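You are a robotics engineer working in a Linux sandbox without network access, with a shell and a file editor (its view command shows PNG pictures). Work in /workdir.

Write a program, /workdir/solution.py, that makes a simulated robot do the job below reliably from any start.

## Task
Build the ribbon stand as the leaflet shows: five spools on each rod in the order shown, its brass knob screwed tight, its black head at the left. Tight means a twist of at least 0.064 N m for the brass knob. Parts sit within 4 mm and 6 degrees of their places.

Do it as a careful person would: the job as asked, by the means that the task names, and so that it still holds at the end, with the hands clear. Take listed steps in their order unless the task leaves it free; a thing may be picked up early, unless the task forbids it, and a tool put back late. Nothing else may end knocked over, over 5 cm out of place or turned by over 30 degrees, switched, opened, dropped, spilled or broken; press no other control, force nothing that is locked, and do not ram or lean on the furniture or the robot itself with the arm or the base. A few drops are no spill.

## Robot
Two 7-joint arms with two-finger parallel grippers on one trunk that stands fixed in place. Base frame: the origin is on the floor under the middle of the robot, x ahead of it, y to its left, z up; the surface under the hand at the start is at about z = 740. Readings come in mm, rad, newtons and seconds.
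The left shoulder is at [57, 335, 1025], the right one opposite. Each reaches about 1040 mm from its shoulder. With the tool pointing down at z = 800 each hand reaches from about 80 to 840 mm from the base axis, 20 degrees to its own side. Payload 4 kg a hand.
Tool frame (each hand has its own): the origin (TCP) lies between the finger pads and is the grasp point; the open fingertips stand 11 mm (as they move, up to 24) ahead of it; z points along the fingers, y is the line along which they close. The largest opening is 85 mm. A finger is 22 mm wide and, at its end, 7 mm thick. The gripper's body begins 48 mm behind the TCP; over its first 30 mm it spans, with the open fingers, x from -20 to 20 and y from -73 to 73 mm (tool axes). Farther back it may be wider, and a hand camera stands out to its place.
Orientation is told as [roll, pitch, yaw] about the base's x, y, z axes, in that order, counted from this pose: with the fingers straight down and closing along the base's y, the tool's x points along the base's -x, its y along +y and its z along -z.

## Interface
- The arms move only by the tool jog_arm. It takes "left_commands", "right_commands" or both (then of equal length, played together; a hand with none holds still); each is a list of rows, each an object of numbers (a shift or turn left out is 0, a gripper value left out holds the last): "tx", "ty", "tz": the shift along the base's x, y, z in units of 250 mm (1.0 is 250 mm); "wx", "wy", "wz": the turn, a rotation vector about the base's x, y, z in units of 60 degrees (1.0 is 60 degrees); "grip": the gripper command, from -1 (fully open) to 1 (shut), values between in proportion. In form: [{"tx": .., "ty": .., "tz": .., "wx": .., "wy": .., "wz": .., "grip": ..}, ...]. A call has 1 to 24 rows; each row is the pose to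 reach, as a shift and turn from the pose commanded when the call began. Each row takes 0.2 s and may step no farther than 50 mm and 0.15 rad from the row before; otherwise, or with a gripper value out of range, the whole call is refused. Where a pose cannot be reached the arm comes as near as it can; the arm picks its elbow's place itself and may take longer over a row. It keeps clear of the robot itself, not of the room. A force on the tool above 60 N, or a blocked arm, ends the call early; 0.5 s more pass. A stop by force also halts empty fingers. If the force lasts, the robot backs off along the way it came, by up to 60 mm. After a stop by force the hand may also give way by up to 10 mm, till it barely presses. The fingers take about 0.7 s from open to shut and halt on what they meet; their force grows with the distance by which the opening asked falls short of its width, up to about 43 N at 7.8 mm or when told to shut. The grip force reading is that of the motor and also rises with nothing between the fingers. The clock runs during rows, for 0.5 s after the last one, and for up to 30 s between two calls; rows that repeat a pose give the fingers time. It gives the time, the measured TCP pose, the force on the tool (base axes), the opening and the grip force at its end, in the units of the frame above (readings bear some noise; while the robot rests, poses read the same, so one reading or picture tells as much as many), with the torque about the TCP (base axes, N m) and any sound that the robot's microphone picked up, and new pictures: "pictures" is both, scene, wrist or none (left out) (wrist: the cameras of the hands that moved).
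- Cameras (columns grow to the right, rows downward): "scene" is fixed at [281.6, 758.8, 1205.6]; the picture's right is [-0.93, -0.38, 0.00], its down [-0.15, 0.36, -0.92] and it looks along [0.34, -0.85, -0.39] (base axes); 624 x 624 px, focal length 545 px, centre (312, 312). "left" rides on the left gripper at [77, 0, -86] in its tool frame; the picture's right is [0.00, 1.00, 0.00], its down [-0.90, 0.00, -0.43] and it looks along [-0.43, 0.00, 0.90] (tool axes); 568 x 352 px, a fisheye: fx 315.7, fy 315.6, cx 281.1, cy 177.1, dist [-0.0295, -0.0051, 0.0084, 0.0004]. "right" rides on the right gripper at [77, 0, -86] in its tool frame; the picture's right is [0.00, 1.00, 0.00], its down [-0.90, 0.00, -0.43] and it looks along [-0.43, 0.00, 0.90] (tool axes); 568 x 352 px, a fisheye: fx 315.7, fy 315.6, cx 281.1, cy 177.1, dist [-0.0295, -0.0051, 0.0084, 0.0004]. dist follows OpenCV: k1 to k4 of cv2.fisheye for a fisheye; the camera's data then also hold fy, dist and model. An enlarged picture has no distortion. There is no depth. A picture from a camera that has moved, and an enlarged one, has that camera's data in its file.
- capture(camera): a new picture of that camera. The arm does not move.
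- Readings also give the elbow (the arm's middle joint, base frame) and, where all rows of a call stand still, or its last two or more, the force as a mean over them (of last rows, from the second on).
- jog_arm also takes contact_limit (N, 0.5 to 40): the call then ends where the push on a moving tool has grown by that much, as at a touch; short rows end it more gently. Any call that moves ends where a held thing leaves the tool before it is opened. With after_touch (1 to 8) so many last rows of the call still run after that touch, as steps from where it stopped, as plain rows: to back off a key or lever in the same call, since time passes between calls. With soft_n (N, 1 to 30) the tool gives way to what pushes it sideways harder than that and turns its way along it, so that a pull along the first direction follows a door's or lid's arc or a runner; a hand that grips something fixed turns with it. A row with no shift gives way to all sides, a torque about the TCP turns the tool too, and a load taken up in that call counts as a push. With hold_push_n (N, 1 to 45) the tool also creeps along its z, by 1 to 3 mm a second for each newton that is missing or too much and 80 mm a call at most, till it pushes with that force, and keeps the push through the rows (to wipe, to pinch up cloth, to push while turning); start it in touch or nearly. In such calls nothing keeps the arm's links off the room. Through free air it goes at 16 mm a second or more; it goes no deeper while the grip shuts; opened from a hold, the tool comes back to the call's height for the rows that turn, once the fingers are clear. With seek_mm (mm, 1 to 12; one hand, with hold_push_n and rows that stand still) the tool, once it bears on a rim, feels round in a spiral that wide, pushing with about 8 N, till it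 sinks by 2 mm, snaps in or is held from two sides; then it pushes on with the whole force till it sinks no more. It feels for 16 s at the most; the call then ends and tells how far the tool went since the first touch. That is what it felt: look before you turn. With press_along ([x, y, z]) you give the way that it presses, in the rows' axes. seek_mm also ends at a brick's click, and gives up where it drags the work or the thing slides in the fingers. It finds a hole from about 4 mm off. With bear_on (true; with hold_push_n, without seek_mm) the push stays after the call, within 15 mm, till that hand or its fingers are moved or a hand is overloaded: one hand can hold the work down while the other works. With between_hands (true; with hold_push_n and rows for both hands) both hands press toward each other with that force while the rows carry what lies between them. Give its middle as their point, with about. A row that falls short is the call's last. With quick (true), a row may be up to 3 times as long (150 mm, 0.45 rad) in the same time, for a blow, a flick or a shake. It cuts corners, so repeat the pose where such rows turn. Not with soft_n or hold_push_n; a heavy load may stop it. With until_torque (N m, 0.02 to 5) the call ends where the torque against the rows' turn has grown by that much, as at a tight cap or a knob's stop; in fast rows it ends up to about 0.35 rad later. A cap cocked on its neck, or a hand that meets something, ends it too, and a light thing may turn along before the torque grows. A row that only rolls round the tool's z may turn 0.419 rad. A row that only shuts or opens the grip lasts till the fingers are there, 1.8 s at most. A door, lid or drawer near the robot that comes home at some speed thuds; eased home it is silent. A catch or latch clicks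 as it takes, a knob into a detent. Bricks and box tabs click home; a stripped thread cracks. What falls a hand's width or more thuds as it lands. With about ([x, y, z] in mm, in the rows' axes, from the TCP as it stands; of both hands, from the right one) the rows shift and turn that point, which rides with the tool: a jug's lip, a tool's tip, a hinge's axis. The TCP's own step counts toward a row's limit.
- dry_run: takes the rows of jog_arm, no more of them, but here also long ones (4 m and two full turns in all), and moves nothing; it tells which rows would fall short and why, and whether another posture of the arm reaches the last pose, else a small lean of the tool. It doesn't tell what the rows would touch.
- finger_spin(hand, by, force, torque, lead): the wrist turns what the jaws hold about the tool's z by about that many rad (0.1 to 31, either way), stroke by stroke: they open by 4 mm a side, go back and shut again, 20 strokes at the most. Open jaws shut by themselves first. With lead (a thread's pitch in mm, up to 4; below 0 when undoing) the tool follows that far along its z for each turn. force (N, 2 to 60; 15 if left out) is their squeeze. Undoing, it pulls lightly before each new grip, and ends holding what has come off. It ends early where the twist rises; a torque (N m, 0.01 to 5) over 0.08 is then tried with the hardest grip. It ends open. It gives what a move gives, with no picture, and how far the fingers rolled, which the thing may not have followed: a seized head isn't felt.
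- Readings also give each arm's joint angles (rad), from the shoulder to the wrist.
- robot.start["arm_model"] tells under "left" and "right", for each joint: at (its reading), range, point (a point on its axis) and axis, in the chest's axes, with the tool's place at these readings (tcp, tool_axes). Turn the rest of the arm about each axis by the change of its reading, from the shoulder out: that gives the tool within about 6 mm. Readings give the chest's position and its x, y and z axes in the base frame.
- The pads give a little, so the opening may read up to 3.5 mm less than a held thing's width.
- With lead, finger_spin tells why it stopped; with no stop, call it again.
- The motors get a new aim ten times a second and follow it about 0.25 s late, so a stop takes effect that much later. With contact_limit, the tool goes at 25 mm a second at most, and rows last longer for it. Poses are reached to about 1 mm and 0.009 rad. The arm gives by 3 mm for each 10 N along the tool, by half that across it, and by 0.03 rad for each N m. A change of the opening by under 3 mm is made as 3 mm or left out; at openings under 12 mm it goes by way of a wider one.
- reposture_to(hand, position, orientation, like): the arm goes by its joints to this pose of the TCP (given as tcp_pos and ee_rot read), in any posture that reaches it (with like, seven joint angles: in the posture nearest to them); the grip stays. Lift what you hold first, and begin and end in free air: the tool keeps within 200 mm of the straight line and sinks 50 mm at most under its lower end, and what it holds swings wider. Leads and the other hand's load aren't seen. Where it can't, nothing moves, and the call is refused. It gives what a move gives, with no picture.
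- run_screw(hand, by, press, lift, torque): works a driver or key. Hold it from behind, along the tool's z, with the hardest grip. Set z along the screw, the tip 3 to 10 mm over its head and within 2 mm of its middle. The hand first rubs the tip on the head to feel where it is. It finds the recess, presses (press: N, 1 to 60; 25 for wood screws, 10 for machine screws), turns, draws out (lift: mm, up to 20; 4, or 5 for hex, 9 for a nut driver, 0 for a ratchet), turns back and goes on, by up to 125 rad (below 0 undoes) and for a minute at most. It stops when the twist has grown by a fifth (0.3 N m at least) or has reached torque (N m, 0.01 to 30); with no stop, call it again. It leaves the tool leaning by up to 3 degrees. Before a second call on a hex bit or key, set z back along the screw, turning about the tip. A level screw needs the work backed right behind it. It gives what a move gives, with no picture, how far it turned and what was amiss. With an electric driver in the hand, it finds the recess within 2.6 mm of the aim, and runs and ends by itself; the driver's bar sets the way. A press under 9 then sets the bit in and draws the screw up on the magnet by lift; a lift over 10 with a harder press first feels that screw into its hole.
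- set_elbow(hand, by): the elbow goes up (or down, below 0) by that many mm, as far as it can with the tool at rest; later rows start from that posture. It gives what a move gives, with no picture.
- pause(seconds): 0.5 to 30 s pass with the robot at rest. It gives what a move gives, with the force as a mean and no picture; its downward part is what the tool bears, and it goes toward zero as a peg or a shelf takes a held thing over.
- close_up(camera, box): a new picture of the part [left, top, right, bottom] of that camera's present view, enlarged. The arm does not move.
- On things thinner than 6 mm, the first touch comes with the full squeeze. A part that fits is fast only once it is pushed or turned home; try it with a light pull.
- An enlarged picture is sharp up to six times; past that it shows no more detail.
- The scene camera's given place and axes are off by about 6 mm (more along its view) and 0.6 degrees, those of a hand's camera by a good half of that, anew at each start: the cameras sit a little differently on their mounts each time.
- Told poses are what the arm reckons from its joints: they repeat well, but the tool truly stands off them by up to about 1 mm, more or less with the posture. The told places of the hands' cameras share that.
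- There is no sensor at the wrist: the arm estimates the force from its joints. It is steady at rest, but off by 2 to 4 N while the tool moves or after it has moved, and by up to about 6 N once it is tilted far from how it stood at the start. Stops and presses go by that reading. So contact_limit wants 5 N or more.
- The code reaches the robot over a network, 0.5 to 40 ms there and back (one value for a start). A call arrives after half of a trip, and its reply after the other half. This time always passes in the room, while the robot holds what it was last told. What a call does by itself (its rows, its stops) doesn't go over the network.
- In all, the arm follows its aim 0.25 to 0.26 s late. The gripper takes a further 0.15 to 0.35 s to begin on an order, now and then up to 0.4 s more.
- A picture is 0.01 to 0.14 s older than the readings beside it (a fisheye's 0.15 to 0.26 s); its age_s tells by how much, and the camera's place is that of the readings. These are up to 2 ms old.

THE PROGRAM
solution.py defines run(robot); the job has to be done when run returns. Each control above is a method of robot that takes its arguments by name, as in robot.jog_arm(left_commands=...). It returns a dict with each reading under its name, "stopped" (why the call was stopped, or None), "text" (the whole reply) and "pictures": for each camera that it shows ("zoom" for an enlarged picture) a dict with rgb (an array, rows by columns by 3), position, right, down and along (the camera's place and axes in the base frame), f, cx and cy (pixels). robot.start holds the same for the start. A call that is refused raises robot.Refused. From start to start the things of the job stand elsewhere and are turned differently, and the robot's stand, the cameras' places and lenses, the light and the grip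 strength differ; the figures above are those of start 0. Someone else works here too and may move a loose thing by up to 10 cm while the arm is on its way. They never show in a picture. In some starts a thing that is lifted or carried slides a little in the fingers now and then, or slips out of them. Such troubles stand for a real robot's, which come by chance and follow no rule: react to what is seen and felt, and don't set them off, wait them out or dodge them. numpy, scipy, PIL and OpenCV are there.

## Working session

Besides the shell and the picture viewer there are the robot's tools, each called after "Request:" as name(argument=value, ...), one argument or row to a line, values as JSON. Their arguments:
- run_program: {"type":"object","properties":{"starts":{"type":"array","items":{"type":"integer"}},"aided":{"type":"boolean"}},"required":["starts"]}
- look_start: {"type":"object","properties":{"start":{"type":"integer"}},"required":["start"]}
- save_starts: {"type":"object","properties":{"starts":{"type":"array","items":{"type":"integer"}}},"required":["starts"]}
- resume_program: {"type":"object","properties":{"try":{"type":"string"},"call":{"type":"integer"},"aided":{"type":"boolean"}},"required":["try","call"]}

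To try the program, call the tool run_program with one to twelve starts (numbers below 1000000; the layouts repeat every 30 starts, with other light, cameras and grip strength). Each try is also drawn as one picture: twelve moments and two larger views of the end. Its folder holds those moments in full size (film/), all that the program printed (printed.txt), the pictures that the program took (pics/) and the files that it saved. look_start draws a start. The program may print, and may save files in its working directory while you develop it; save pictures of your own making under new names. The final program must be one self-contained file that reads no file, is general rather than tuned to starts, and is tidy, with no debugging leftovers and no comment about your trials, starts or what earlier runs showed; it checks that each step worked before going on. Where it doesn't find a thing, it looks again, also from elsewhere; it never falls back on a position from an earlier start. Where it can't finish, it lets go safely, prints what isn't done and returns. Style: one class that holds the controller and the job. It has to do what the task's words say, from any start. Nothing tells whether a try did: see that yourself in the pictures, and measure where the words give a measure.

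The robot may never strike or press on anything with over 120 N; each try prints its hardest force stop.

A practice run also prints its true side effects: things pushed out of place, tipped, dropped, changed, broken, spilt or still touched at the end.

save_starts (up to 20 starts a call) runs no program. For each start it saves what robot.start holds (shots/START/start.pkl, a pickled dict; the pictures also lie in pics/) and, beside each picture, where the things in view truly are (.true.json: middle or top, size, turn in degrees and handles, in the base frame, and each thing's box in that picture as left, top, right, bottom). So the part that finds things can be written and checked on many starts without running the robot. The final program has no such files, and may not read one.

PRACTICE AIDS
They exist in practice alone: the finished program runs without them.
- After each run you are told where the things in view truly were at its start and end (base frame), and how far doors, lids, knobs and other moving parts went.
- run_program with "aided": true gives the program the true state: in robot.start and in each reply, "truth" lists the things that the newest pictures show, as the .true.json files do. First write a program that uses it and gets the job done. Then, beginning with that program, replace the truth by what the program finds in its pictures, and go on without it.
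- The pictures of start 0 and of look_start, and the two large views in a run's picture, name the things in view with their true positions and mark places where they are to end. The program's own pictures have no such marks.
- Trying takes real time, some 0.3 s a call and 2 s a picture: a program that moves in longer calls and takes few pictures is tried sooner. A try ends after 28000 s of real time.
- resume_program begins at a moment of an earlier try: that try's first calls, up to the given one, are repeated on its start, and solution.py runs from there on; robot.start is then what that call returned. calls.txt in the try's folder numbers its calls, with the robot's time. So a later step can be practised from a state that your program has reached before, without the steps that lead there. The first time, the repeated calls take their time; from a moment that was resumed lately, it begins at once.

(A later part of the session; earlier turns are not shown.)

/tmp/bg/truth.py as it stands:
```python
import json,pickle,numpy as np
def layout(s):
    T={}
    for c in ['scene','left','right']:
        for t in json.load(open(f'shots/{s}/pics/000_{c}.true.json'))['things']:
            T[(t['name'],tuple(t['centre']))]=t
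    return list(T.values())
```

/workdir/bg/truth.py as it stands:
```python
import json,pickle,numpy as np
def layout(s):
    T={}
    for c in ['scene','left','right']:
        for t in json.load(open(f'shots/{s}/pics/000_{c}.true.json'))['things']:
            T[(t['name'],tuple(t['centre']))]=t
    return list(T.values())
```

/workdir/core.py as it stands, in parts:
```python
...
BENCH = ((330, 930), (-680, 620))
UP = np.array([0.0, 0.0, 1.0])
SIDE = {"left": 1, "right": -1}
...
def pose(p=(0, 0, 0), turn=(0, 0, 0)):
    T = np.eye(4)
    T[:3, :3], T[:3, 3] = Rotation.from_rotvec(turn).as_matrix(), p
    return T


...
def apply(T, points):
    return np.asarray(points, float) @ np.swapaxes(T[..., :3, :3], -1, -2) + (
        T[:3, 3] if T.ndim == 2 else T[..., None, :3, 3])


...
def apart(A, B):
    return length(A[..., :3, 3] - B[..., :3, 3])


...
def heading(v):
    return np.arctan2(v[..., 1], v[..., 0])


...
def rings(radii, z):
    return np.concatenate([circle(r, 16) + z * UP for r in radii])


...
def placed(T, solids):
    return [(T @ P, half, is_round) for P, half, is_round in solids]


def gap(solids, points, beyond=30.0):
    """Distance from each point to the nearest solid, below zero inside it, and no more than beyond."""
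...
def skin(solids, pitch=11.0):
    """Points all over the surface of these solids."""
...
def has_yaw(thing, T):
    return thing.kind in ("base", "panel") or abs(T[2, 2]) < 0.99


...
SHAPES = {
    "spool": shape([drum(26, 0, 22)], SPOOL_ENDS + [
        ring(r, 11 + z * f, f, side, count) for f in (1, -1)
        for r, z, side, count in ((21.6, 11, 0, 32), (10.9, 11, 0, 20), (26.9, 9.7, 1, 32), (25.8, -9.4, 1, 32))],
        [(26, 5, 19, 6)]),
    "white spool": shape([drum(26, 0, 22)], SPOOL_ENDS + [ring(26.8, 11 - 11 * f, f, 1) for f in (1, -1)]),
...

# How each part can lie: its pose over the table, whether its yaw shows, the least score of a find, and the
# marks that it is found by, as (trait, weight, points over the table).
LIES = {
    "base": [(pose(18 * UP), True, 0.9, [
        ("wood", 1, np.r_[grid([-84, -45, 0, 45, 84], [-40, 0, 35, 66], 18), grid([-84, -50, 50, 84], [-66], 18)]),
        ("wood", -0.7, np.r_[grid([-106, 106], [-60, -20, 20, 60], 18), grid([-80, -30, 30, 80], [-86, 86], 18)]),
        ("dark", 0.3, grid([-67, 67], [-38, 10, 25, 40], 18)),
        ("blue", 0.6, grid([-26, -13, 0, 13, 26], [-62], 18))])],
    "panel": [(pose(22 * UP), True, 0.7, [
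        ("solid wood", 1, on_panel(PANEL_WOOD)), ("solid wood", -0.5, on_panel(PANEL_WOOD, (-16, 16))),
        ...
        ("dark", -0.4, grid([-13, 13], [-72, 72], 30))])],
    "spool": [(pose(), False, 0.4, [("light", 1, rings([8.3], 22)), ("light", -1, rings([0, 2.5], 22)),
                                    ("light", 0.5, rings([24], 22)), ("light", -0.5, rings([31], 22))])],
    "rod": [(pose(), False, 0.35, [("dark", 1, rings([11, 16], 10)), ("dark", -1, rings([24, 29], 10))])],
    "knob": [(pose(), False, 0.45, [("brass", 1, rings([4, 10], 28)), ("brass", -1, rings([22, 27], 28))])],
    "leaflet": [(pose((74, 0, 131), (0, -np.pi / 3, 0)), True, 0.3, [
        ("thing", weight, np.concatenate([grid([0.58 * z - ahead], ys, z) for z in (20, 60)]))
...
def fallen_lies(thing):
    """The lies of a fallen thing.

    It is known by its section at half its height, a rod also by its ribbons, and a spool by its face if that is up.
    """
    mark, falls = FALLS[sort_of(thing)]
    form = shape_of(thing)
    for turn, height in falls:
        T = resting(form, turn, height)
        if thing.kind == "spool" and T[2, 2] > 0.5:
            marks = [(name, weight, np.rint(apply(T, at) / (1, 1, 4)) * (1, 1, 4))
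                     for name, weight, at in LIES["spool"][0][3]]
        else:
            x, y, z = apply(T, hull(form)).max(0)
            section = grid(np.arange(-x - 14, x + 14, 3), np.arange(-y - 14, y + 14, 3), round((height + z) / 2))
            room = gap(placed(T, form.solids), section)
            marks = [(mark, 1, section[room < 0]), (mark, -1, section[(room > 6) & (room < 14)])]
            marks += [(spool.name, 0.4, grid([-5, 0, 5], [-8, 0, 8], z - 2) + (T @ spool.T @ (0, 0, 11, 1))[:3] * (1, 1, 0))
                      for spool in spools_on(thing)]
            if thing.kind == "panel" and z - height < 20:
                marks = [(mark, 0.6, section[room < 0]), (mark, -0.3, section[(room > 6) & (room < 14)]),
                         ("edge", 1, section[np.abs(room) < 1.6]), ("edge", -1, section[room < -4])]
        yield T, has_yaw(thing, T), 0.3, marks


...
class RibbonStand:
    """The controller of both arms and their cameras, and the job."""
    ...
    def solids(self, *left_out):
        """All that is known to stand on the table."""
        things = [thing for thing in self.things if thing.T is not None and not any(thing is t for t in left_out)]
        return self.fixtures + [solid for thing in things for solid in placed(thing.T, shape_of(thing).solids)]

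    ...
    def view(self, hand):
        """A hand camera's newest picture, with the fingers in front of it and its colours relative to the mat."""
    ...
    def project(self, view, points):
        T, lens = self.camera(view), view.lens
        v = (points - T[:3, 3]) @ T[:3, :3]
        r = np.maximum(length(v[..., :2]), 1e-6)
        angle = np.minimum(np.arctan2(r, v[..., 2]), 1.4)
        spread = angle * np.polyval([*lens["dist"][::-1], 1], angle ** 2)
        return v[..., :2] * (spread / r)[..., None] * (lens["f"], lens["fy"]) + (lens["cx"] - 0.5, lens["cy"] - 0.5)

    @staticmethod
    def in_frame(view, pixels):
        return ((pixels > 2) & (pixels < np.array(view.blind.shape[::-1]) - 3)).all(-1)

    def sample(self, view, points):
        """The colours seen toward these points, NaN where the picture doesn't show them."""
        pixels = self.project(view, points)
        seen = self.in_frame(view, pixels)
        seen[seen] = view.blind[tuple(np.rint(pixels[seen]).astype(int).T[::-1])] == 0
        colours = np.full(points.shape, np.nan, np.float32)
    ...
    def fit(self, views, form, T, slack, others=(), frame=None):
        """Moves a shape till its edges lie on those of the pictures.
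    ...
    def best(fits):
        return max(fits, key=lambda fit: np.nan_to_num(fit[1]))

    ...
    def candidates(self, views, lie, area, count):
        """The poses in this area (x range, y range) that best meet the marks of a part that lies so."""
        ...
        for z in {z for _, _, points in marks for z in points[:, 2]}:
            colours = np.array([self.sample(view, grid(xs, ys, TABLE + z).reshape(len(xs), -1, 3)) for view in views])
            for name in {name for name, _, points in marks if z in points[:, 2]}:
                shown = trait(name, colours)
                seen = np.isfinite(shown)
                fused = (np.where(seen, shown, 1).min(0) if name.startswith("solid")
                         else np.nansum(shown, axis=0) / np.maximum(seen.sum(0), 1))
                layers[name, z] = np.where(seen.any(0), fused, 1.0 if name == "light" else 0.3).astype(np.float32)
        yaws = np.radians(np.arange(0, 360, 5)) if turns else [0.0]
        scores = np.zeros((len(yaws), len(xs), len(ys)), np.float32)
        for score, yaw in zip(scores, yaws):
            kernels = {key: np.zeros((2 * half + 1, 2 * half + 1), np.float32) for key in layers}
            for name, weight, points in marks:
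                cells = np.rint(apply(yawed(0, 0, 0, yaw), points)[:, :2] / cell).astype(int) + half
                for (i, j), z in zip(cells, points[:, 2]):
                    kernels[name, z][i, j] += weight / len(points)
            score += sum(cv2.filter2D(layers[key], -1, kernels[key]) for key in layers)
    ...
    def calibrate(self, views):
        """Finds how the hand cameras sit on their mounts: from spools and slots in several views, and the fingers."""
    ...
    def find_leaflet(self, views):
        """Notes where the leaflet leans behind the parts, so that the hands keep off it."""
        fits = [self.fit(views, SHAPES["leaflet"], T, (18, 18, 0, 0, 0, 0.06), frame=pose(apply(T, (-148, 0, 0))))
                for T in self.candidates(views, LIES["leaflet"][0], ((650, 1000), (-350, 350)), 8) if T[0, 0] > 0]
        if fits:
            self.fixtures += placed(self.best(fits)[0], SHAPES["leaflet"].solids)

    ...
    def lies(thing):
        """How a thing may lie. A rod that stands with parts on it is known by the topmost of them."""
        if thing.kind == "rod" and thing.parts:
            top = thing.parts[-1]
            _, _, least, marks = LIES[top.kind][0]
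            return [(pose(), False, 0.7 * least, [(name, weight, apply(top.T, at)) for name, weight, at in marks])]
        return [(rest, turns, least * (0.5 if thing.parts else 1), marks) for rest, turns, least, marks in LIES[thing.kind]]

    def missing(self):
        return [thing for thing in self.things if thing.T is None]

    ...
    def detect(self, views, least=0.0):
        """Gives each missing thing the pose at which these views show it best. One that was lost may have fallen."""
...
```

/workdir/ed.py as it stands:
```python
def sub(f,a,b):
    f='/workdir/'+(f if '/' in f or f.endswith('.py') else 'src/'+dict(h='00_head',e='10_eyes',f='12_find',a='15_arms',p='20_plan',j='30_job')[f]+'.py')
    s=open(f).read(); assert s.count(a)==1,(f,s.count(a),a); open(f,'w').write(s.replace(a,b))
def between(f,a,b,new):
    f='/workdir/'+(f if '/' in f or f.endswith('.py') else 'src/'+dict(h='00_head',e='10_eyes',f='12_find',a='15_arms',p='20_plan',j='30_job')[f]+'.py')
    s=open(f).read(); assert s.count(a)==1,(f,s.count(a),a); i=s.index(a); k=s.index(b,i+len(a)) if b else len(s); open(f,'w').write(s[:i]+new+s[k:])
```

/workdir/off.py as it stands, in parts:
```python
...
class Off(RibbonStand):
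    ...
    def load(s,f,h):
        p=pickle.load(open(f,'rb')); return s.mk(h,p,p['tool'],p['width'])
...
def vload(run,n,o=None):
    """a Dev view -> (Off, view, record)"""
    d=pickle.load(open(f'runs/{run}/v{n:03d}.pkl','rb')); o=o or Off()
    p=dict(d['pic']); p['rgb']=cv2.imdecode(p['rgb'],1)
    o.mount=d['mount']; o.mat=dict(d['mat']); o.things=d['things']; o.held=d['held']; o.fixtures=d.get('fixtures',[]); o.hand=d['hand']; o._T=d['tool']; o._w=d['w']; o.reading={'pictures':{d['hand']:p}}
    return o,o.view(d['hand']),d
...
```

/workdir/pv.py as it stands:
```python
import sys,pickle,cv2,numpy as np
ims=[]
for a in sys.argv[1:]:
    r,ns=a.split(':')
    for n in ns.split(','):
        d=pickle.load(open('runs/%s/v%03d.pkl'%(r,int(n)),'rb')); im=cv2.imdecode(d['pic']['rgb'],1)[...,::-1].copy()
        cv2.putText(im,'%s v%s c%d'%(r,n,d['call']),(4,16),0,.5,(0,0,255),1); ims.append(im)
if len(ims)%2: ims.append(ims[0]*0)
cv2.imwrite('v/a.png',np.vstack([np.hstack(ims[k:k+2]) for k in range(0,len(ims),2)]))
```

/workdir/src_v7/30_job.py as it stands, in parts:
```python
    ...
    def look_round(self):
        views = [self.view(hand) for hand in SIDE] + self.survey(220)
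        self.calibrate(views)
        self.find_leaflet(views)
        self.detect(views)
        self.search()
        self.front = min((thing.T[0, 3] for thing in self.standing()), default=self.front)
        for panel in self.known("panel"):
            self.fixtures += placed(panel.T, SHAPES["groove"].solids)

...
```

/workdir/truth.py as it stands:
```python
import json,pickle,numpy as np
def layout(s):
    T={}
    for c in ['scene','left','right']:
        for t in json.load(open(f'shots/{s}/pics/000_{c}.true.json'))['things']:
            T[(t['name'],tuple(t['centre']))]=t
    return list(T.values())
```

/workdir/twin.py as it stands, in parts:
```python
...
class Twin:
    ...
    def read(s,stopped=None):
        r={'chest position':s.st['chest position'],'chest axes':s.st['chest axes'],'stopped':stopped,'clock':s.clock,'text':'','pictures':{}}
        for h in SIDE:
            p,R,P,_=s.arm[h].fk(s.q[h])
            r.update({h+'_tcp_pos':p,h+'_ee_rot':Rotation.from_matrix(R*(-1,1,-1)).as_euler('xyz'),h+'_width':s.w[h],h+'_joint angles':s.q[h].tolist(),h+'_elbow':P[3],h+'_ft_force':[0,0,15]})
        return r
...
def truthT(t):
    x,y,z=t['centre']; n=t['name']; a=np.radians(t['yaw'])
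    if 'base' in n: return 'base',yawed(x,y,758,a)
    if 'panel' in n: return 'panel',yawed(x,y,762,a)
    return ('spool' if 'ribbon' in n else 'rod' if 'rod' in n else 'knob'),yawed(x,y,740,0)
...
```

Request:
save_starts(
  starts=[180,181,182,183,184,185,186,187,188,189,190,191,192,193,194,195,196,197,198,199],
)

```text
shots/180: start.pkl, pics/000_scene.true.json, pics/000_right.true.json, pics/000_left.true.json
shots/181: start.pkl, pics/000_scene.true.json, pics/000_right.true.json, pics/000_left.true.json
shots/182: start.pkl, pics/000_scene.true.json, pics/000_right.true.json, pics/000_left.true.json
shots/183: start.pkl, pics/000_scene.true.json, pics/000_right.true.json, pics/000_left.true.json
shots/184: start.pkl, pics/000_scene.true.json, pics/000_right.true.json, pics/000_left.true.json
shots/185: start.pkl, pics/000_scene.true.json, pics/000_right.true.json, pics/000_left.true.json
shots/186: start.pkl, pics/000_scene.true.json, pics/000_right.true.json, pics/000_left.true.json
shots/187: start.pkl, pics/000_scene.true.json, pics/000_right.true.json, pics/000_left.true.json
shots/188: start.pkl, pics/000_scene.true.json, pics/000_right.true.json, pics/000_left.true.json
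shots/189: start.pkl, pics/000_scene.true.json, pics/000_right.true.json, pics/000_left.true.json
shots/190: start.pkl, pics/000_scene.true.json, pics/000_right.true.json, pics/000_left.true.json
shots/191: start.pkl, pics/000_scene.true.json, pics/000_right.true.json, pics/000_left.true.json
shots/192: start.pkl, pics/000_scene.true.json, pics/000_right.true.json, pics/000_left.true.json
shots/193: start.pkl, pics/000_scene.true.json, pics/000_right.true.json, pics/000_left.true.json
shots/194: start.pkl, pics/000_scene.true.json, pics/000_right.true.json, pics/000_left.true.json
shots/195: start.pkl, pics/000_scene.true.json, pics/000_right.true.json, pics/000_left.true.json
shots/196: start.pkl, pics/000_scene.true.json, pics/000_right.true.json, pics/000_left.true.json
shots/197: start.pkl, pics/000_scene.true.json, pics/000_right.true.json, pics/000_left.true.json
shots/198: start.pkl, pics/000_scene.true.json, pics/000_right.true.json, pics/000_left.true.json
shots/199: start.pkl, pics/000_scene.true.json, pics/000_right.true.json, pics/000_left.true.json
```

Request:
save_starts(
  starts=[210,211,212,213,214,215,216,217,218,219,220,221,222,223,224,225,226,227,228,229],
)

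```text
shots/210: start.pkl, pics/000_scene.true.json, pics/000_right.true.json, pics/000_left.true.json
shots/211: start.pkl, pics/000_scene.true.json, pics/000_right.true.json, pics/000_left.true.json
shots/212: start.pkl, pics/000_scene.true.json, pics/000_right.true.json, pics/000_left.true.json
shots/213: start.pkl, pics/000_scene.true.json, pics/000_right.true.json, pics/000_left.true.json
shots/214: start.pkl, pics/000_scene.true.json, pics/000_right.true.json, pics/000_left.true.json
shots/215: start.pkl, pics/000_scene.true.json, pics/000_right.true.json, pics/000_left.true.json
shots/216: start.pkl, pics/000_scene.true.json, pics/000_right.true.json, pics/000_left.true.json
shots/217: start.pkl, pics/000_scene.true.json, pics/000_right.true.json, pics/000_left.true.json
shots/218: start.pkl, pics/000_scene.true.json, pics/000_right.true.json, pics/000_left.true.json
shots/219: start.pkl, pics/000_scene.true.json, pics/000_right.true.json, pics/000_left.true.json
shots/220: start.pkl, pics/000_scene.true.json, pics/000_right.true.json, pics/000_left.true.json
shots/221: start.pkl, pics/000_scene.true.json, pics/000_right.true.json, pics/000_left.true.json
shots/222: start.pkl, pics/000_scene.true.json, pics/000_right.true.json, pics/000_left.true.json
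shots/223: start.pkl, pics/000_scene.true.json, pics/000_right.true.json, pics/000_left.true.json
shots/224: start.pkl, pics/000_scene.true.json, pics/000_right.true.json, pics/000_left.true.json
shots/225: start.pkl, pics/000_scene.true.json, pics/000_right.true.json, pics/000_left.true.json
shots/226: start.pkl, pics/000_scene.true.json, pics/000_right.true.json, pics/000_left.true.json
shots/227: start.pkl, pics/000_scene.true.json, pics/000_right.true.json, pics/000_left.true.json
shots/228: start.pkl, pics/000_scene.true.json, pics/000_right.true.json, pics/000_left.true.json
shots/229: start.pkl, pics/000_scene.true.json, pics/000_right.true.json, pics/000_left.true.json
```

```bash
cd /workdir && cat > t34.py <<'E'
from off import *
import glob,sys
R=[]
for d in sorted(glob.glob('shots/*'),key=lambda d:int(d.split('/')[1])):
    n=int(d.split('/')[1]); st=pickle.load(open(d+'/start.pkl','rb'))
    o=RibbonStand(SimpleNamespace(start=st))
    for h in SIDE:
        v=o.view(h); im=st['pictures'][h]['rgb']; g=im.astype(np.float32).mean(2)
        noise=np.median(np.abs(g-cv2.GaussianBlur(g,(0,0),1.5)))
        R.append((n,h[0],o.mat[h].mean(),o.mat[h][0]/o.mat[h][2],noise,np.percentile(g,99),im.mean()))
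print(len(R),np.percentile([r[2] for r in R],[0,1,2,5,10,25,50,75,90,95,98,99,100]))
print('r/b',np.percentile([r[3] for r in R],[0,2,10,50,90,98,100]),'noise',np.percentile([r[4] for r in R],[0,10,50,90,98,100]))
R.sort(key=lambda r:r[2]); print([(r[0],r[1],int(r[2])) for r in R[:12]]); print([(r[0],r[1],int(r[2])) for r in R[-14:]])
R.sort(key=lambda r:r[4]); print([(r[0],r[1],round(float(r[4]),1)) for r in R[-6:]])
E
python3 t34.py
```

```text
240 [ 94.55 149.13 155.77 162.52 167.11 176.75 189.53 200.27 213.5  221.07 228.13 233.65 254.01]
r/b [0.86 0.89 0.92 1.   1.09 1.14 1.22] noise [0.71 0.93 1.32 1.8  2.   2.14]
[(4, 'l', 94), (162, 'l', 145), (135, 'l', 147), (222, 'r', 152), (95, 'r', 153), (229, 'r', 156), (7, 'l', 157), (218, 'r', 157), (123, 'r', 158), (93, 'r', 160), (153, 'r', 162), (133, 'r', 162)]
[(158, 'l', 218), (213, 'r', 221), (14, 'l', 221), (165, 'l', 221), (185, 'r', 221), (210, 'l', 221), (124, 'r', 222), (223, 'l', 222), (107, 'r', 227), (97, 'r', 228), (183, 'r', 232), (130, 'r', 234), (126, 'r', 251), (199, 'l', 254)]
[(9, 'l', 2.0), (131, 'l', 2.0), (4, 'r', 2.0), (10, 'r', 2.0), (189, 'r', 2.1), (214, 'r', 2.1)]
```

```bash
cd /workdir && cat > t35.py <<'E'
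from off import *
import sys
def survey_of(run):
    o=Off(); V=[]; mat={}
    for n in range(8):
        _,v,d=vload(run,n,o); V.append(v)
    o2=Off(); o2.mat=o.mat
    return o2,V
if __name__=='__main__':
    o,V=survey_of(sys.argv[1]); o.calibrate(V); print({h:np.round(M[:3,3],1) for h,M in o.mount.items()})
    lie=list(LIES['base'][0]); lie[2]=0.3
    for name,W in (('all',V),('left',[v for v in V if v.hand=='left']),('right',[v for v in V if v.hand=='right'])):
        for T in o.candidates(W,lie,BENCH,2):
            U,s=o.fit(W,SHAPES['base'],T,(6,6,0,0,0,.1)); print(name,np.round(T[:3,3]),round(np.degrees(heading(T[:3,0]))),np.round(U[:3,3],1),round(np.degrees(heading(U[:3,0]))),round(s,2),[round(o.fit([v],SHAPES['base'],U,(2,2,0,0,0,0))[1],2) for v in W])
    for least in (.7,.8,.9,1,1.1,1.2): lie[2]=least; print(least,len(o.candidates(V,lie,BENCH,2)))
E
python3 t35.py 035_start66; python3 t35.py 035_start65
```

```text
{'left': array([1. , 0.6, 7.3]), 'right': array([-0.4,  2.7,  6.7])}
all [645.   4. 758.] 170 [645.5   1.3 758. ] 169 0.81 [np.float64(0.69), np.float64(0.87), np.float64(0.64), np.float64(1.0), np.float64(0.74), np.float64(0.71), np.float64(0.84), np.float64(0.83)]
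all [642. -20. 758.] -10 [641.7 -19.  758. ] -11 0.37 [np.float64(0.39), np.float64(0.45), np.float64(0.42), np.float64(0.18), np.float64(0.27), np.float64(0.32), np.float64(0.34), np.float64(0.38)]
left [645.   7. 758.] 170 [645.6   1.4 758. ] 169 0.79 [np.float64(0.69), np.float64(0.64), np.float64(0.74), np.float64(0.84)]
left [912.  19. 758.] 90 [917.4  15.5 758. ] 84 0.33 [np.float64(0.3), np.float64(0.37), np.float64(0.26), nan]
right [645.  -2. 758.] 170 [645.5   1.3 758. ] 169 0.84 [np.float64(0.87), np.float64(1.0), np.float64(0.71), np.float64(0.83)]
right [900. -20. 758.] 80 [904.  -26.5 758. ] 86 0.51 [np.float64(0.45), np.float64(0.34), np.float64(0.46), nan]
0.7 2
0.8 1
0.9 1
1 1
1.1 0
1.2 0
{'left': array([-0.4,  1.7,  0.1]), 'right': array([-0.3,  4.9,  6. ])}
all [630.   4. 758.] 5 [629.4  -0.5 758. ] 5 0.86 [np.float64(0.9), np.float64(0.98), np.float64(0.74), np.float64(1.0), np.float64(0.66), np.float64(0.78), np.float64(0.85), np.float64(0.98)]
all [627.  28. 758.] -175 [627.5  20.3 758. ] -175 0.37 [np.float64(0.46), np.float64(0.47), np.float64(0.29), np.float64(0.14), np.float64(0.29), np.float64(0.26), np.float64(0.37), np.float64(0.33)]
left [630.   4. 758.] 5 [629.5  -0.4 758. ] 5 0.81 [np.float64(0.9), np.float64(0.74), np.float64(0.67), np.float64(0.85)]
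left [627.  28. 758.] -175 [627.7  20.4 758. ] -175 0.37 [np.float64(0.46), np.float64(0.3), np.float64(0.29), np.float64(0.36)]
right [630.  -5. 758.] 5 [629.2  -0.5 758. ] 5 0.92 [np.float64(0.98), np.float64(1.0), np.float64(0.78), np.float64(0.98)]
right [627.  28. 758.] -175 [626.9  25.7 758. ] -175 0.31 [np.float64(0.38), np.float64(0.26), np.float64(0.21), np.float64(0.28)]
0.7 2
0.8 1
0.9 1
1 1
1.1 1
1.2 0
```

```bash
cd /workdir && grep -n "detect" runs/035_start66/log.txt | head -3 | cut -c1-900; python3 - <<'E'
from truth import layout
import numpy as np
for t in layout(6): print(t['name'],np.round(t['centre']),end='; ')
E
```

```text
11:   4   14.1 detect [('base', None, None), ('panel', [723, 166, 762], 1.0), ('rod', [442, 132, 740], 1.0), ('knob', [580, 275, 740], 1.0), ('panel', [721, 226, 762], 1.0), ('rod', [470, 9, 740], 1.0), ('knob', None, None), ('red', [756, -150, 740], 1.0), ('orange', [668, -144, 740], 1.0), ('yellow', [439, -190, 740], 1.0), ('green', [549, -167, 740], 1.0), ('teal', [480, -281, 740], 1.0), ('black', [681, -279, 740], 1.0), ('blue', [460, -105, 740], 1.0), ('purple', [692, 314, 740], 1.0), ('pink', [502, -373, 740], 1.0), ('white', [662, -404, 740], 1.0)]
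21:   9   41.2 detect [('base', None, None), ('knob', [484, 191, 740], 1.0)]
31:  14   56.5 detect [('base', None, None)]
stand base [646.   1. 749.]; side panel [723. 226. 815.]; side panel [725. 166. 815.]; spool rod [470.   9. 816.]; red ribbon spool [ 756. -151.  751.]; orange ribbon spool [ 668. -144.  751.]; yellow ribbon spool [ 439. -190.  751.]; green ribbon spool [ 550. -167.  751.]; teal ribbon spool [ 480. -281.  751.]; spool rod [443. 132. 816.]; black ribbon spool [ 682. -279.  751.]; blue ribbon spool [ 461. -105.  751.]; purple ribbon spool [693. 314. 751.]; pink ribbon spool [ 503. -372.  751.]; white ribbon spool [ 662. -403.  751.]; brass knob [485. 191. 754.]; 
```

```bash
cd /workdir && python3 - <<'E'
from t35 import *
for run in ('035_start66','033_start36'):
    d=pickle.load(open(f'runs/{run}/v009.pkl','rb'))
    for T,half,r in d['fixtures']: print(run,np.round(T[:3,3]),np.round(np.degrees(heading(T[:3,1]))),half)
    o,V=survey_of(run); o.calibrate(V)
    for T in o.candidates(V, LIES["leaflet"][0], ((650, 1000), (-350, 350)), 8):
        U,s=o.fit(V, SHAPES["leaflet"], T, (18, 18, 0, 0, 0, 0.06), frame=pose(apply(T, (-148, 0, 0))))
        print('  ',np.round(apply(U,(-148,0,0))),np.round(np.degrees(heading(U[:3,0]))),round(s,2))
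E
```

```text
035_start66 [748.  16. 851.] 169.0 [148. 210.  40.]
   [935.  40. 743.] 175.0 nan
   [768.  53. 743.] 170.0 0.17
   [728. -91. 743.] 79.0 0.41
   [929.  13. 743.] 175.0 nan
   [899.  34. 743.] -170.0 nan
   [754.  60. 743.] 169.0 0.18
   [896.  73. 743.] -170.0 nan
   [751.  91. 743.] 178.0 0.15
033_start36 [939.  61. 851.] 86.0 [148. 210.  40.]
033_start36 [725. 167. 755.] 1.0 [19. 60. 15.]
033_start36 [724. 227. 755.] 1.0 [19. 60. 15.]
   [831.  69. 743.] -4.0 0.73
   [831.  69. 743.] -4.0 0.73
   [871.  60. 743.] 179.0 0.25
   [853. 157. 743.] -116.0 0.35
   [831.  69. 743.] -4.0 0.74
   [828.  31. 743.] -4.0 0.5
   [771.  50. 743.] -101.0 0.39
   [770.  88. 743.] 165.0 0.22
```

```bash
cd /workdir && cat > /tmp/e.py <<'E'
from ed import *
sub('h','''# How each part can lie: its pose over the table, whether its yaw shows, the least score of a find, and the
# marks that it is found by, as (trait, weight, points over the table).''','''# How each part can lie: its pose over the table, by how many degrees it may be turned either way, the least score
# of a find, and the marks that it is found by, as (trait, weight, points over the table).''')
sub('h','[(pose(18 * UP), True, 0.9, [','[(pose(18 * UP), 180, 0.9, [')
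sub('h','[(pose(22 * UP), True, 0.7, [','[(pose(22 * UP), 180, 0.7, [')
sub('h','''    "spool": [(pose(), False, 0.4, [("light", 1, rings([8.3], 22)), ("light", -1, rings([0, 2.5], 22)),
                                    ("light", 0.5,''','''    "spool": [(pose(), 0, 0.4, [("light", 1, rings([8.3], 22)), ("light", -1, rings([0, 2.5], 22)),
                                ("light", 0.5,''')
sub('h','"rod": [(pose(), False, 0.35','"rod": [(pose(), 0, 0.35')
sub('h','"knob": [(pose(), False, 0.45','"knob": [(pose(), 0, 0.45')
sub('h','(0, -np.pi / 3, 0)), True, 0.3, [','(0, -np.pi / 3, 0)), 45, 0.2, [')
sub('h','yield T, has_yaw(thing, T), 0.3, marks','yield T, 180 * has_yaw(thing, T), 0.3, marks')
sub('f','yaws = np.radians(np.arange(0, 360, 5)) if turns else [0.0]','yaws = np.radians(np.arange(-turns, turns + 1, 5))')
sub('f','return [(pose(), False, 0.7 * least,','return [(pose(), 0, 0.7 * least,')
between('f','''        fits = [self.fit(views, SHAPES["leaflet"], T''','''    @staticmethod
    def lies''','''        form = SHAPES["leaflet"]
        fits = [self.fit(views, form, T, (18, 18, 0, 0, 0, 0.06), frame=pose(apply(T, (-148, 0, 0))))
                for T in self.candidates(views, LIES["leaflet"][0], ((650, 1000), (-350, 350)), 8)]
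        fits = [(T, share) for T, share in fits if gap(self.solids(), apply(T, skin(form.solids))).min() > -5]
        if fits:
            self.fixtures += placed(self.best(fits)[0], form.solids)

''')
sub('j','''        self.find_leaflet(views)
        self.detect(views)
''','''        self.detect(views, 0.7)
        self.find_leaflet(views)
        self.detect(views)
''') if 'self.find_leaflet(views)' in open('src/30_job.py').read() else sub('p','''        self.find_leaflet(views)
        self.detect(views)
''','''        self.detect(views, 0.7)
        self.find_leaflet(views)
        self.detect(views)
''')
E
PYTHONPATH=. python3 /tmp/e.py; cat > t36.py <<'E'
"""survey regression over all dev runs: t36.py PART"""
from t35 import *
import glob
runs={}
for d in sorted(glob.glob('runs/0*')):
    if int(d[5:8])>=25 and glob.glob(d+'/v009.pkl') and pickle.load(open(d+'/v000.pkl','rb'))['call']==0: runs[int(d.split('start')[1])]=d[5:]
L=[int(a) for a in sys.argv[2:]] or sorted(runs)
for n in L[int(sys.argv[1])::2]:
    o,V=survey_of(runs[n]); t0=time.time(); o.calibrate(V); o.detect(V,.7); late=[t.name for t in o.missing()]; o.find_leaflet(V); o.detect(V)
    tru=[(t['name'],)+truthT(t) for t in layout(n%30)]; out=[]; ds=[]
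    for t in o.things:
        if t.T is None: out.append('!!'+t.name); continue
        d=min([apart(t.T,U) for nm,kk,U in tru if kk==t.kind and (kk!='spool' or nm.split()[0]==t.name)]+[999]); 
        if d>4 and t.kind!='knob': out.append('%s %.1f'%(t.name,d))
        elif d<4: ds.append(d)
    F=o.fixtures[0][0] if o.fixtures else None
    print(n,'%.0fs'%(time.time()-t0),'n',len(ds),'max %.1f'%max(ds),'late',late,out,'leaflet',None if F is None else (np.int_(F[:2,3]).tolist(),round(np.degrees(heading(F[:3,1]))-90)),flush=True)
E
export OMP_NUM_THREADS=1 OPENBLAS_NUM_THREADS=1; python3 build.py; (timeout 560 python3 t36.py 0 > /tmp/a0 2>&1 & sleep 1; timeout 560 python3 t36.py 1 > /tmp/a1 2>&1; wait); cat /tmp/a0 /tmp/a1 | awk '{print $1%30, $0}' | sort -n | cut -d' ' -f2- | cut -c1-150
```

```text
0 14s n 16 max 1.2 late [] [] leaflet ([1020, -117], 4)
30 12s n 16 max 1.0 late [] [] leaflet ([1020, -119], 3)
60 13s n 16 max 1.3 late ['white'] [] leaflet ([1020, -117], 4)
1 15s n 16 max 1.3 late ['panel'] [] leaflet ([987, 36], 6)
31 12s n 16 max 1.5 late [] [] leaflet ([986, 36], 6)
61 16s n 16 max 1.4 late ['panel', 'panel', 'white'] [] leaflet ([986, 34], 6)
2 13s n 16 max 3.4 late [] [] leaflet ([1010, -23], 4)
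32 12s n 16 max 2.7 late [] [] leaflet ([1010, -29], 4)
62 15s n 16 max 1.7 late ['panel'] [] leaflet ([1009, -23], 4)
3 17s n 15 max 1.3 late ['panel', 'panel', 'knob', 'white'] ['!!panel'] leaflet ([993, -89], 8)
33 16s n 16 max 1.2 late ['panel', 'knob'] [] leaflet ([992, -88], 8)
63 16s n 16 max 1.9 late ['panel', 'knob'] [] leaflet ([993, -88], 8)
34 12s n 16 max 0.8 late [] [] leaflet ([906, -79], -8)
4 13s n 16 max 1.1 late [] [] leaflet ([905, -79], -8)
64 12s n 16 max 1.3 late [] [] leaflet ([906, -78], -8)
35 15s n 16 max 1.8 late ['panel'] [] leaflet ([1013, -38], -3)
5 15s n 16 max 2.0 late ['panel'] [] leaflet ([1013, -39], -3)
65 15s n 16 max 1.6 late ['panel', 'panel'] [] leaflet ([1013, -23], -2)
36 13s n 16 max 1.9 late ['rod'] [] leaflet ([938, 60], -4)
6 13s n 16 max 1.5 late [] [] leaflet ([937, 59], -4)
66 16s n 15 max 1.6 late ['panel', 'knob', 'panel', 'knob', 'purple'] ['!!knob'] leaflet ([937, 74], -4)
37 13s n 16 max 2.2 late ['white'] [] leaflet ([947, -87], 8)
67 13s n 16 max 2.0 late ['white'] [] leaflet ([947, -87], 8)
7 15s n 16 max 1.7 late ['panel', 'white'] [] leaflet ([945, -87], 8)
38 15s n 16 max 2.1 late ['panel'] [] leaflet ([961, -17], -3)
68 13s n 16 max 1.7 late ['red'] [] leaflet ([961, -17], -3)
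8 14s n 16 max 1.9 late ['red', 'white'] [] leaflet ([962, -18], -3)
39 13s n 16 max 1.4 late [] [] leaflet ([851, -1], 8)
69 13s n 16 max 1.7 late ['red'] [] leaflet ([850, 0], 8)
9 13s n 16 max 1.3 late ['red'] [] leaflet ([852, -1], 8)
10 15s n 16 max 1.3 late ['panel', 'white'] [] leaflet ([977, -139], 3)
40 15s n 16 max 1.9 late ['panel', 'white'] [] leaflet ([977, -140], 3)
70 15s n 16 max 1.0 late ['panel', 'white'] [] leaflet ([977, -139], 3)
11 15s n 16 max 2.6 late ['panel', 'white'] [] leaflet ([1018, 16], 3)
41 13s n 16 max 0.8 late [] [] leaflet ([1016, 18], 3)
71 13s n 16 max 1.5 late ['white'] [] leaflet ([1017, 18], 3)
12 13s n 16 max 1.9 late ['knob'] [] leaflet ([920, -49], 0)
42 14s n 16 max 2.9 late ['white'] [] leaflet ([922, -52], 0)
72 15s n 16 max 2.7 late ['white'] [] leaflet ([921, -52], 0)
13 13s n 16 max 1.7 late ['white'] [] leaflet ([974, -46], -4)
43 13s n 16 max 1.5 late ['white'] [] leaflet ([975, -48], -4)
73 14s n 16 max 2.6 late ['white'] [] leaflet ([974, -49], -4)
14 15s n 16 max 1.9 late ['panel'] [] leaflet ([945, 109], 0)
44 15s n 16 max 2.2 late ['panel'] [] leaflet ([946, 108], 0)
45 16s n 16 max 1.4 late ['panel', 'panel', 'white'] [] leaflet ([951, -118], 4)
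16 12s n 16 max 2.0 late [] [] leaflet ([955, -34], -2)
46 12s n 16 max 2.0 late [] [] leaflet ([955, -35], -2)
47 13s n 16 max 2.6 late [] [] leaflet ([931, -165], -10)
18 15s n 16 max 1.6 late ['panel', 'red', 'white'] [] leaflet ([961, -139], -3)
48 13s n 16 max 0.7 late ['red', 'white'] [] leaflet ([962, -140], -3)
19 15s n 16 max 2.1 late ['panel', 'red', 'black', 'white'] [] leaflet ([993, -122], 6)
49 13s n 16 max 2.7 late ['black', 'white'] [] leaflet ([995, -124], 6)
```

```bash
cd /workdir && sed -i 's/self.detect(views, 0.7)$/self.detect(views, 0.75)/' src/20_plan.py && grep -n "0.75)" src/20_plan.py; python3 build.py dev.py
```

```text
(no output)
```

Request:
run_program(
  starts=[66,126,199,130,183],
  aided=true,
)

```text
start 66: the program ran to its end; ended at 1289 s after 492 calls; force stops 0; side effects: none; picture: runs/041_start66/film.png
truly, at the start (base frame, mm): stand base middle [646.0, 1.0, 749.0], turned 169.0 degrees; side panel middle [723.0, 226.0, 815.0], turned -89.0 degrees; side panel middle [725.0, 166.0, 815.0], turned -89.0 degrees; spool rod middle [470.0, 9.0, 816.0], turned 46.0 degrees; red ribbon spool middle [756.0, -151.0, 751.0], turned -53.0 degrees; orange ribbon spool middle [668.0, -144.0, 751.0], turned -84.0 degrees; yellow ribbon spool middle [439.0, -190.0, 751.0], turned -158.0 degrees; green ribbon spool middle [550.0, -167.0, 751.0], turned -64.0 degrees; teal ribbon spool middle [480.0, -281.0, 751.0], turned 30.0 degrees; spool rod middle [443.0, 132.0, 816.0], turned -19.0 degrees; black ribbon spool middle [682.0, -279.0, 751.0], turned -85.0 degrees; blue ribbon spool middle [461.0, -105.0, 751.0], turned 176.0 degrees; purple ribbon spool middle [693.0, 314.0, 751.0], turned -4.0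 degrees; pink ribbon spool middle [503.0, -372.0, 751.0], turned -86.0 degrees; white ribbon spool middle [662.0, -403.0, 751.0], turned -90.0 degrees; brass knob middle [485.0, 191.0, 754.0], turned -120.0 degrees
truly, at the end (base frame, mm): stand base middle [646.0, 1.0, 749.0], turned 169.0 degrees; side panel middle [580.0, 13.0, 810.0], turned 169.0 degrees; side panel middle [712.0, -12.0, 810.0], turned 169.0 degrees; red ribbon spool middle [700.0, 31.0, 807.0], turned -101.0 degrees; orange ribbon spool middle [679.0, 35.0, 807.0], turned 78.0 degrees; yellow ribbon spool middle [653.0, 40.0, 807.0], turned -101.0 degrees; green ribbon spool middle [631.0, 44.0, 806.0], turned -101.0 degrees; teal ribbon spool middle [609.0, 48.0, 806.0], turned 79.0 degrees; spool rod middle [648.0, -41.0, 862.0], turned -101.0 degrees; black ribbon spool middle [684.0, -48.0, 861.0], turned 79.0 degrees; blue ribbon spool middle [662.0, -44.0, 861.0], turned 79.0 degrees; purple ribbon spool middle [636.0, -39.0, 861.0], turned -101.0 degrees; pink ribbon spool middle [614.0, -34.0, 860.0], turned 79.0 degrees; white ribbon spool middle [593.0, -30.0, 860.0], turned -101.0 degrees; brass knob middle [568.0, -26.0, 862.0], turned 80.0 degrees; brass knob middle [584.0, 52.0, 808.0], turned 79.0 degrees
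75 the front rod isn't where it was
95 the yellow isn't where it was
126 the front rod isn't where it was
149 the green isn't where it was
169 the front rod isn't where it was
calls 492 clock 1289.4

start 126: the program ran to its end; ended at 1036 s after 405 calls; force stops 0; side effects: none; picture: runs/041_start126/film.png
truly, at the start (base frame, mm): stand base middle [646.0, 1.0, 749.0], turned 169.0 degrees; side panel middle [723.0, 226.0, 815.0], turned -89.0 degrees; side panel middle [725.0, 166.0, 815.0], turned -89.0 degrees; spool rod middle [470.0, 9.0, 816.0], turned 46.0 degrees; red ribbon spool middle [756.0, -151.0, 751.0], turned -53.0 degrees; orange ribbon spool middle [668.0, -144.0, 751.0], turned -84.0 degrees; yellow ribbon spool middle [439.0, -190.0, 751.0], turned -158.0 degrees; green ribbon spool middle [550.0, -167.0, 751.0], turned -64.0 degrees; teal ribbon spool middle [480.0, -281.0, 751.0], turned 30.0 degrees; spool rod middle [443.0, 132.0, 816.0], turned -19.0 degrees; black ribbon spool middle [682.0, -279.0, 751.0], turned -85.0 degrees; blue ribbon spool middle [461.0, -105.0, 751.0], turned 176.0 degrees; purple ribbon spool middle [693.0, 314.0, 751.0], turned -4.0 degrees; pink ribbon spool middle [503.0, -372.0, 751.0], turned -86.0 degrees; white ribbon spool middle [662.0, -403.0, 751.0], turned -90.0 degrees; brass knob middle [485.0, 191.0, 754.0], turned -120.0 degrees
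truly, at the end (base frame, mm): stand base middle [646.0, 2.0, 749.0], turned 169.0 degrees; side panel middle [580.0, 14.0, 810.0], turned 169.0 degrees; side panel middle [712.0, -11.0, 810.0], turned 169.0 degrees; spool rod middle [663.0, 39.0, 808.0], turned 79.0 degrees; red ribbon spool middle [699.0, 32.0, 807.0], turned -101.0 degrees; orange ribbon spool middle [678.0, 36.0, 806.0], turned -54.0 degrees; yellow ribbon spool middle [652.0, 41.0, 806.0], turned -101.0 degrees; green ribbon spool middle [630.0, 45.0, 806.0], turned -101.0 degrees; teal ribbon spool middle [608.0, 50.0, 806.0], turned 79.0 degrees; spool rod middle [648.0, -40.0, 862.0], turned 79.0 degrees; black ribbon spool middle [684.0, -47.0, 861.0], turned 79.0 degrees; blue ribbon spool middle [662.0, -43.0, 861.0], turned -101.0 degrees; purple ribbon spool middle [636.0, -38.0, 861.0], turned -100.0 degrees; pink ribbon spool middle [614.0, -34.0, 861.0], turned -101.0 degrees; white ribbon spool middle [593.0, -29.0, 861.0], turned 79.0 degrees; brass knob middle [568.0, -25.0, 862.0], turned 79.0 degrees
279 the rear rod isn't where it was
calls 405 clock 1036.2

start 199: the program ran to its end; ended at 1027 s after 416 calls; force stops 0; side effects: none; picture: runs/041_start199/film.png
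truly, at the start (base frame, mm): stand base middle [704.0, -108.0, 749.0], turned 177.0 degrees; side panel middle [751.0, 134.0, 815.0], turned -113.0 degrees; side panel middle [727.0, 79.0, 815.0], turned -113.0 degrees; spool rod middle [610.0, 77.0, 816.0], turned -80.0 degrees; red ribbon spool middle [880.0, -403.0, 751.0], turned 70.0 degrees; orange ribbon spool middle [786.0, -258.0, 751.0], turned 176.0 degrees; yellow ribbon spool middle [514.0, -396.0, 751.0], turned -92.0 degrees; green ribbon spool middle [654.0, -272.0, 751.0], turned -78.0 degrees; teal ribbon spool middle [509.0, -540.0, 751.0], turned -100.0 degrees; spool rod middle [632.0, 259.0, 816.0], turned 96.0 degrees; black ribbon spool middle [773.0, -341.0, 751.0], turned -72.0 degrees; blue ribbon spool middle [533.0, -290.0, 751.0], turned -14.0 degrees; purple ribbon spool middle [753.0, 247.0, 751.0], turned 92.0 degrees; pink ribbon spool middle [584.0, -451.0, 751.0], turned -180.0 degrees; white ribbon spool middle [703.0, -499.0, 751.0], turned -154.0 degrees; brass knob middle [486.0, 300.0, 754.0], turned 156.0 degrees
truly, at the end (base frame, mm): stand base middle [673.0, -108.0, 749.0], turned -143.0 degrees; side panel middle [727.0, -68.0, 810.0], turned -143.0 degrees; side panel middle [620.0, -149.0, 810.0], turned -143.0 degrees; spool rod middle [656.0, -70.0, 808.0], turned -53.0 degrees; red ribbon spool middle [686.0, -48.0, 807.0], turned 127.0 degrees; orange ribbon spool middle [668.0, -61.0, 807.0], turned 127.0 degrees; yellow ribbon spool middle [647.0, -77.0, 806.0], turned -54.0 degrees; green ribbon spool middle [629.0, -91.0, 806.0], turned 122.0 degrees; teal ribbon spool middle [611.0, -104.0, 806.0], turned -52.0 degrees; spool rod middle [704.0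, -135.0, 862.0], turned -53.0 degrees; black ribbon spool middle [733.0, -112.0, 861.0], turned 127.0 degrees; blue ribbon spool middle [716.0, -126.0, 861.0], turned 127.0 degrees; purple ribbon spool middle [695.0, -142.0, 861.0], turned 128.0 degrees; pink ribbon spool middle [677.0, -155.0, 861.0], turned 128.0 degrees; white ribbon spool middle [660.0, -169.0, 861.0], turned 128.0 degrees; brass knob middle [640.0, -184.0, 862.0], turned -52.0 degrees
300 the rear rod isn't where it was
calls 416 clock 1026.7

start 130: the program ran to its end; ended at 1673 s after 672 calls; force stops 0; side effects: none; picture: runs/041_start130/film.png
truly, at the start (base frame, mm): stand base middle [496.0, -118.0, 749.0], turned -7.0 degrees; side panel middle [748.0, -28.0, 815.0], turned -101.0 degrees; side panel middle [736.0, -87.0, 815.0], turned -101.0 degrees; spool rod middle [563.0, 47.0, 816.0], turned -165.0 degrees; red ribbon spool middle [670.0, -420.0, 751.0], turned -90.0 degrees; orange ribbon spool middle [696.0, -283.0, 751.0], turned 73.0 degrees; yellow ribbon spool middle [491.0, -386.0, 751.0], turned 123.0 degrees; green ribbon spool middle [590.0, -273.0, 751.0], turned -113.0 degrees; teal ribbon spool middle [423.0, -521.0, 751.0], turned 159.0 degrees; spool rod middle [404.0, 90.0, 816.0], turned -161.0 degrees; black ribbon spool middle [576.0, -415.0, 751.0], turned -89.0 degrees; blue ribbon spool middle [431.0, -255.0, 751.0], turned 84.0 degrees; purple ribbon spool middle [696.0, 146.0, 751.0], turned 89.0 degrees; pink ribbon spool middle [536.0, -532.0, 751.0], turned -57.0 degrees; white ribbon spool middle [744.0, -494.0, 751.0], turned -91.0 degrees; brass knob middle [460.0, 298.0, 754.0], turned 111.0 degrees
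truly, at the end (base frame, mm): stand base middle [496.0, -118.0, 749.0], turned -8.0 degrees; side panel middle [563.0, -127.0, 810.0], turned -7.0 degrees; side panel middle [430.0, -109.0, 810.0], turned -8.0 degrees; spool rod middle [482.0, -157.0, 808.0], turned 83.0 degrees; red ribbon spool middle [445.0, -152.0, 807.0], turned -97.0 degrees; orange ribbon spool middle [467.0, -155.0, 807.0], turned 83.0 degrees; yellow ribbon spool middle [494.0, -159.0, 807.0], turned 83.0 degrees; green ribbon spool middle [516.0, -161.0, 807.0], turned -97.0 degrees; teal ribbon spool middle [537.0, -164.0, 807.0], turned 83.0 degrees; spool rod middle [404.0, 90.0, 816.0], turned -161.0 degrees; black ribbon spool middle [404.0, 90.0, 779.0], turned -18.0 degrees; blue ribbon spool middle [404.0, 91.0, 801.0], turned 93.0 degrees; purple ribbon spool middle [404.0, 91.0, 823.0], turned 138.0 degrees; pink ribbon spool middle [536.0, -532.0, 751.0], turned -57.0 degrees; white ribbon spool middle [744.0, -494.0, 751.0], turned -91.0 degrees; brass knob middle [460.0, 298.0, 754.0], turned 111.0 degrees
38 the panel's tabs don't go into their slots
95 the panel's tabs don't go into their slots
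129 the panel's tabs don't go into their slots
162 the panel's tabs don't go into their slots
268 the yellow isn't where it was
Stopped, as the pink is nowhere to be seen. Not done: threading the pink spool, threading the white spool, starting the knob on the rear rod, tightening the knob on the rear rod, laying the rear rod into its notches.
calls 672 clock 1673.0

start 183: the program ran to its end; ended at 1427 s after 561 calls; force stops 0; side effects: none; picture: runs/041_start183/film.png
truly, at the start (base frame, mm): stand base middle [563.0, -20.0, 749.0], turned 60.0 degrees; side panel middle [772.0, 172.0, 815.0], turned -103.0 degrees; side panel middle [758.0, 114.0, 815.0], turned -103.0 degrees; spool rod middle [612.0, 144.0, 816.0], turned -34.0 degrees; red ribbon spool middle [769.0, -258.0, 751.0], turned -52.0 degrees; orange ribbon spool middle [744.0, -86.0, 751.0], turned 98.0 degrees; yellow ribbon spool middle [477.0, -279.0, 751.0], turned -95.0 degrees; green ribbon spool middle [661.0, -195.0, 751.0], turned -97.0 degrees; teal ribbon spool middle [548.0, -389.0, 751.0], turned -112.0 degrees; spool rod middle [537.0, 207.0, 816.0], turned 13.0 degrees; black ribbon spool middle [655.0, -296.0, 751.0], turned -64.0 degrees; blue ribbon spool middle [572.0, -253.0, 751.0], turned 87.0 degrees; purple ribbon spool middle [712.0, 408.0, 751.0], turned -110.0 degrees; pink ribbon spool middle [635.0, -419.0, 751.0], turned -171.0 degrees; white ribbon spool middle [723.0, -413.0, 751.0], turned 34.0 degrees; brass knob middle [545.0, 391.0, 754.0], turned 46.0 degrees
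truly, at the end (base frame, mm): stand base middle [563.0, -19.0, 749.0], turned 100.0 degrees; side panel middle [552.0, 47.0, 810.0], turned 100.0 degrees; side panel middle [574.0, -85.0, 810.0], turned 100.0 degrees; spool rod middle [612.0, 145.0, 816.0], turned -34.0 degrees; red ribbon spool middle [610.0, -58.0, 807.0], turned 10.0 degrees; orange ribbon spool middle [607.0, -35.0, 807.0], turned 15.0 degrees; yellow ribbon spool middle [602.0, -10.0, 807.0], turned -170.0 degrees; green ribbon spool middle [599.0, 12.0, 807.0], turned 10.0 degrees; teal ribbon spool middle [595.0, 34.0, 807.0], turned -170.0 degrees; spool rod middle [604.0, -22.0, 808.0], turned 10.0 degrees; black ribbon spool middle [611.0, 144.0, 779.0], turned -154.0 degrees; blue ribbon spool middle [611.0, 145.0, 801.0], turned -23.0 degrees; purple ribbon spool middle [612.0, 146.0, 823.0], turned 0.0 degrees; pink ribbon spool middle [635.0, -419.0, 751.0], turned -171.0 degrees; white ribbon spool middle [723.0, -413.0, 751.0], turned 34.0 degrees; brass knob middle [591.0, 58.0, 808.0], turned -170.0 degrees
397 the blue isn't where it was
470 the pink is nowhere to be seen
480 the pink is nowhere to be seen
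490 the pink is nowhere to be seen
500 the pink is nowhere to be seen
Stopped, as the pink is nowhere to be seen. Not done: threading the pink spool, threading the white spool, starting the knob on the rear rod, tightening the knob on the rear rod, laying the rear rod into its notches.
calls 561 clock 1426.9
```

```bash
cd /workdir; grep -n "detect(views, 0.7" src/*; for r in 041_start130 041_start183 041_start126; do grep " detect" runs/$r/log.txt | head -3 | cut -c1-700; done; python3 pv.py 041_start130:3,5 041_start183:3,5 041_start126:3,5
```

```text
src/30_job.py:20:        self.detect(views, 0.7)
   4   14.5 detect [('base', [496, -118, 758], 1.0), ('panel', [737, -87, 762], 1.0), ('rod', [405, 90, 740], 1.0), ('knob', [460, 298, 740], 1.0), ('panel', None, None), ('rod', [564, 47, 740], 1.0), ('knob', [578, 328, 740], 1.0), ('red', [671, -420, 740], 1.0), ('orange', [696, -282, 740], 1.0), ('yellow', [491, -386, 740], 1.0), ('green', [591, -273, 740], 1.0), ('teal', [424, -521, 740], 1.0), ('black', [577, -415, 740], 1.0), ('blue', [432, -255, 740], 1.0), ('purple', [697, 146, 740], 1.0), ('pink', None, None), ('white', [536, -534, 740], 1.0)]
   4   14.5 detect [('panel', [749, -28, 762], 1.0), ('pink', None, None)]
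   9   44.8 detect [('pink', None, None)]
   4   14.4 detect [('base', [562, -20, 758], 1.0), ('panel', [758, 115, 762], 1.0), ('rod', [612, 145, 740], 1.0), ('knob', [525, 273, 740], 1.0), ('panel', [772, 173, 762], 1.0), ('rod', [537, 207, 740], 1.0), ('knob', [545, 392, 740], 1.0), ('red', [768, -257, 740], 1.0), ('orange', [744, -86, 740], 1.0), ('yellow', [477, -278, 740], 1.0), ('green', [660, -195, 740], 1.0), ('teal', [548, -388, 740], 1.0), ('black', [654, -295, 740], 1.0), ('blue', [571, -252, 740], 1.0), ('purple', None, None), ('pink', None, None), ('white', [635, -419, 740], 1.0)]
   4   14.4 detect [('purple', [712, 409, 740], 1.0), ('pink', None, None)]
   9   42.6 detect [('pink', None, None)]
   4   14.4 detect [('base', [646, 2, 758], 1.0), ('panel', [722, 227, 762], 1.0), ('rod', [442, 132, 740], 1.0), ('knob', [580, 274, 740], 1.0), ('panel', [724, 167, 762], 1.0), ('rod', [470, 10, 740], 1.0), ('knob', [484, 191, 740], 1.0), ('red', [757, -150, 740], 1.0), ('orange', [668, -144, 740], 1.0), ('yellow', [439, -190, 740], 1.0), ('green', [550, -167, 740], 1.0), ('teal', [480, -281, 740], 1.0), ('black', [682, -279, 740], 1.0), ('blue', [460, -105, 740], 1.0), ('purple', [692, 315, 740], 1.0), ('pink', None, None), ('white', None, None)]
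   4   14.4 detect [('pink', None, None), ('white', [663, -405, 740], 1.0)]
   9   42.1 detect [('pink', None, None)]
```

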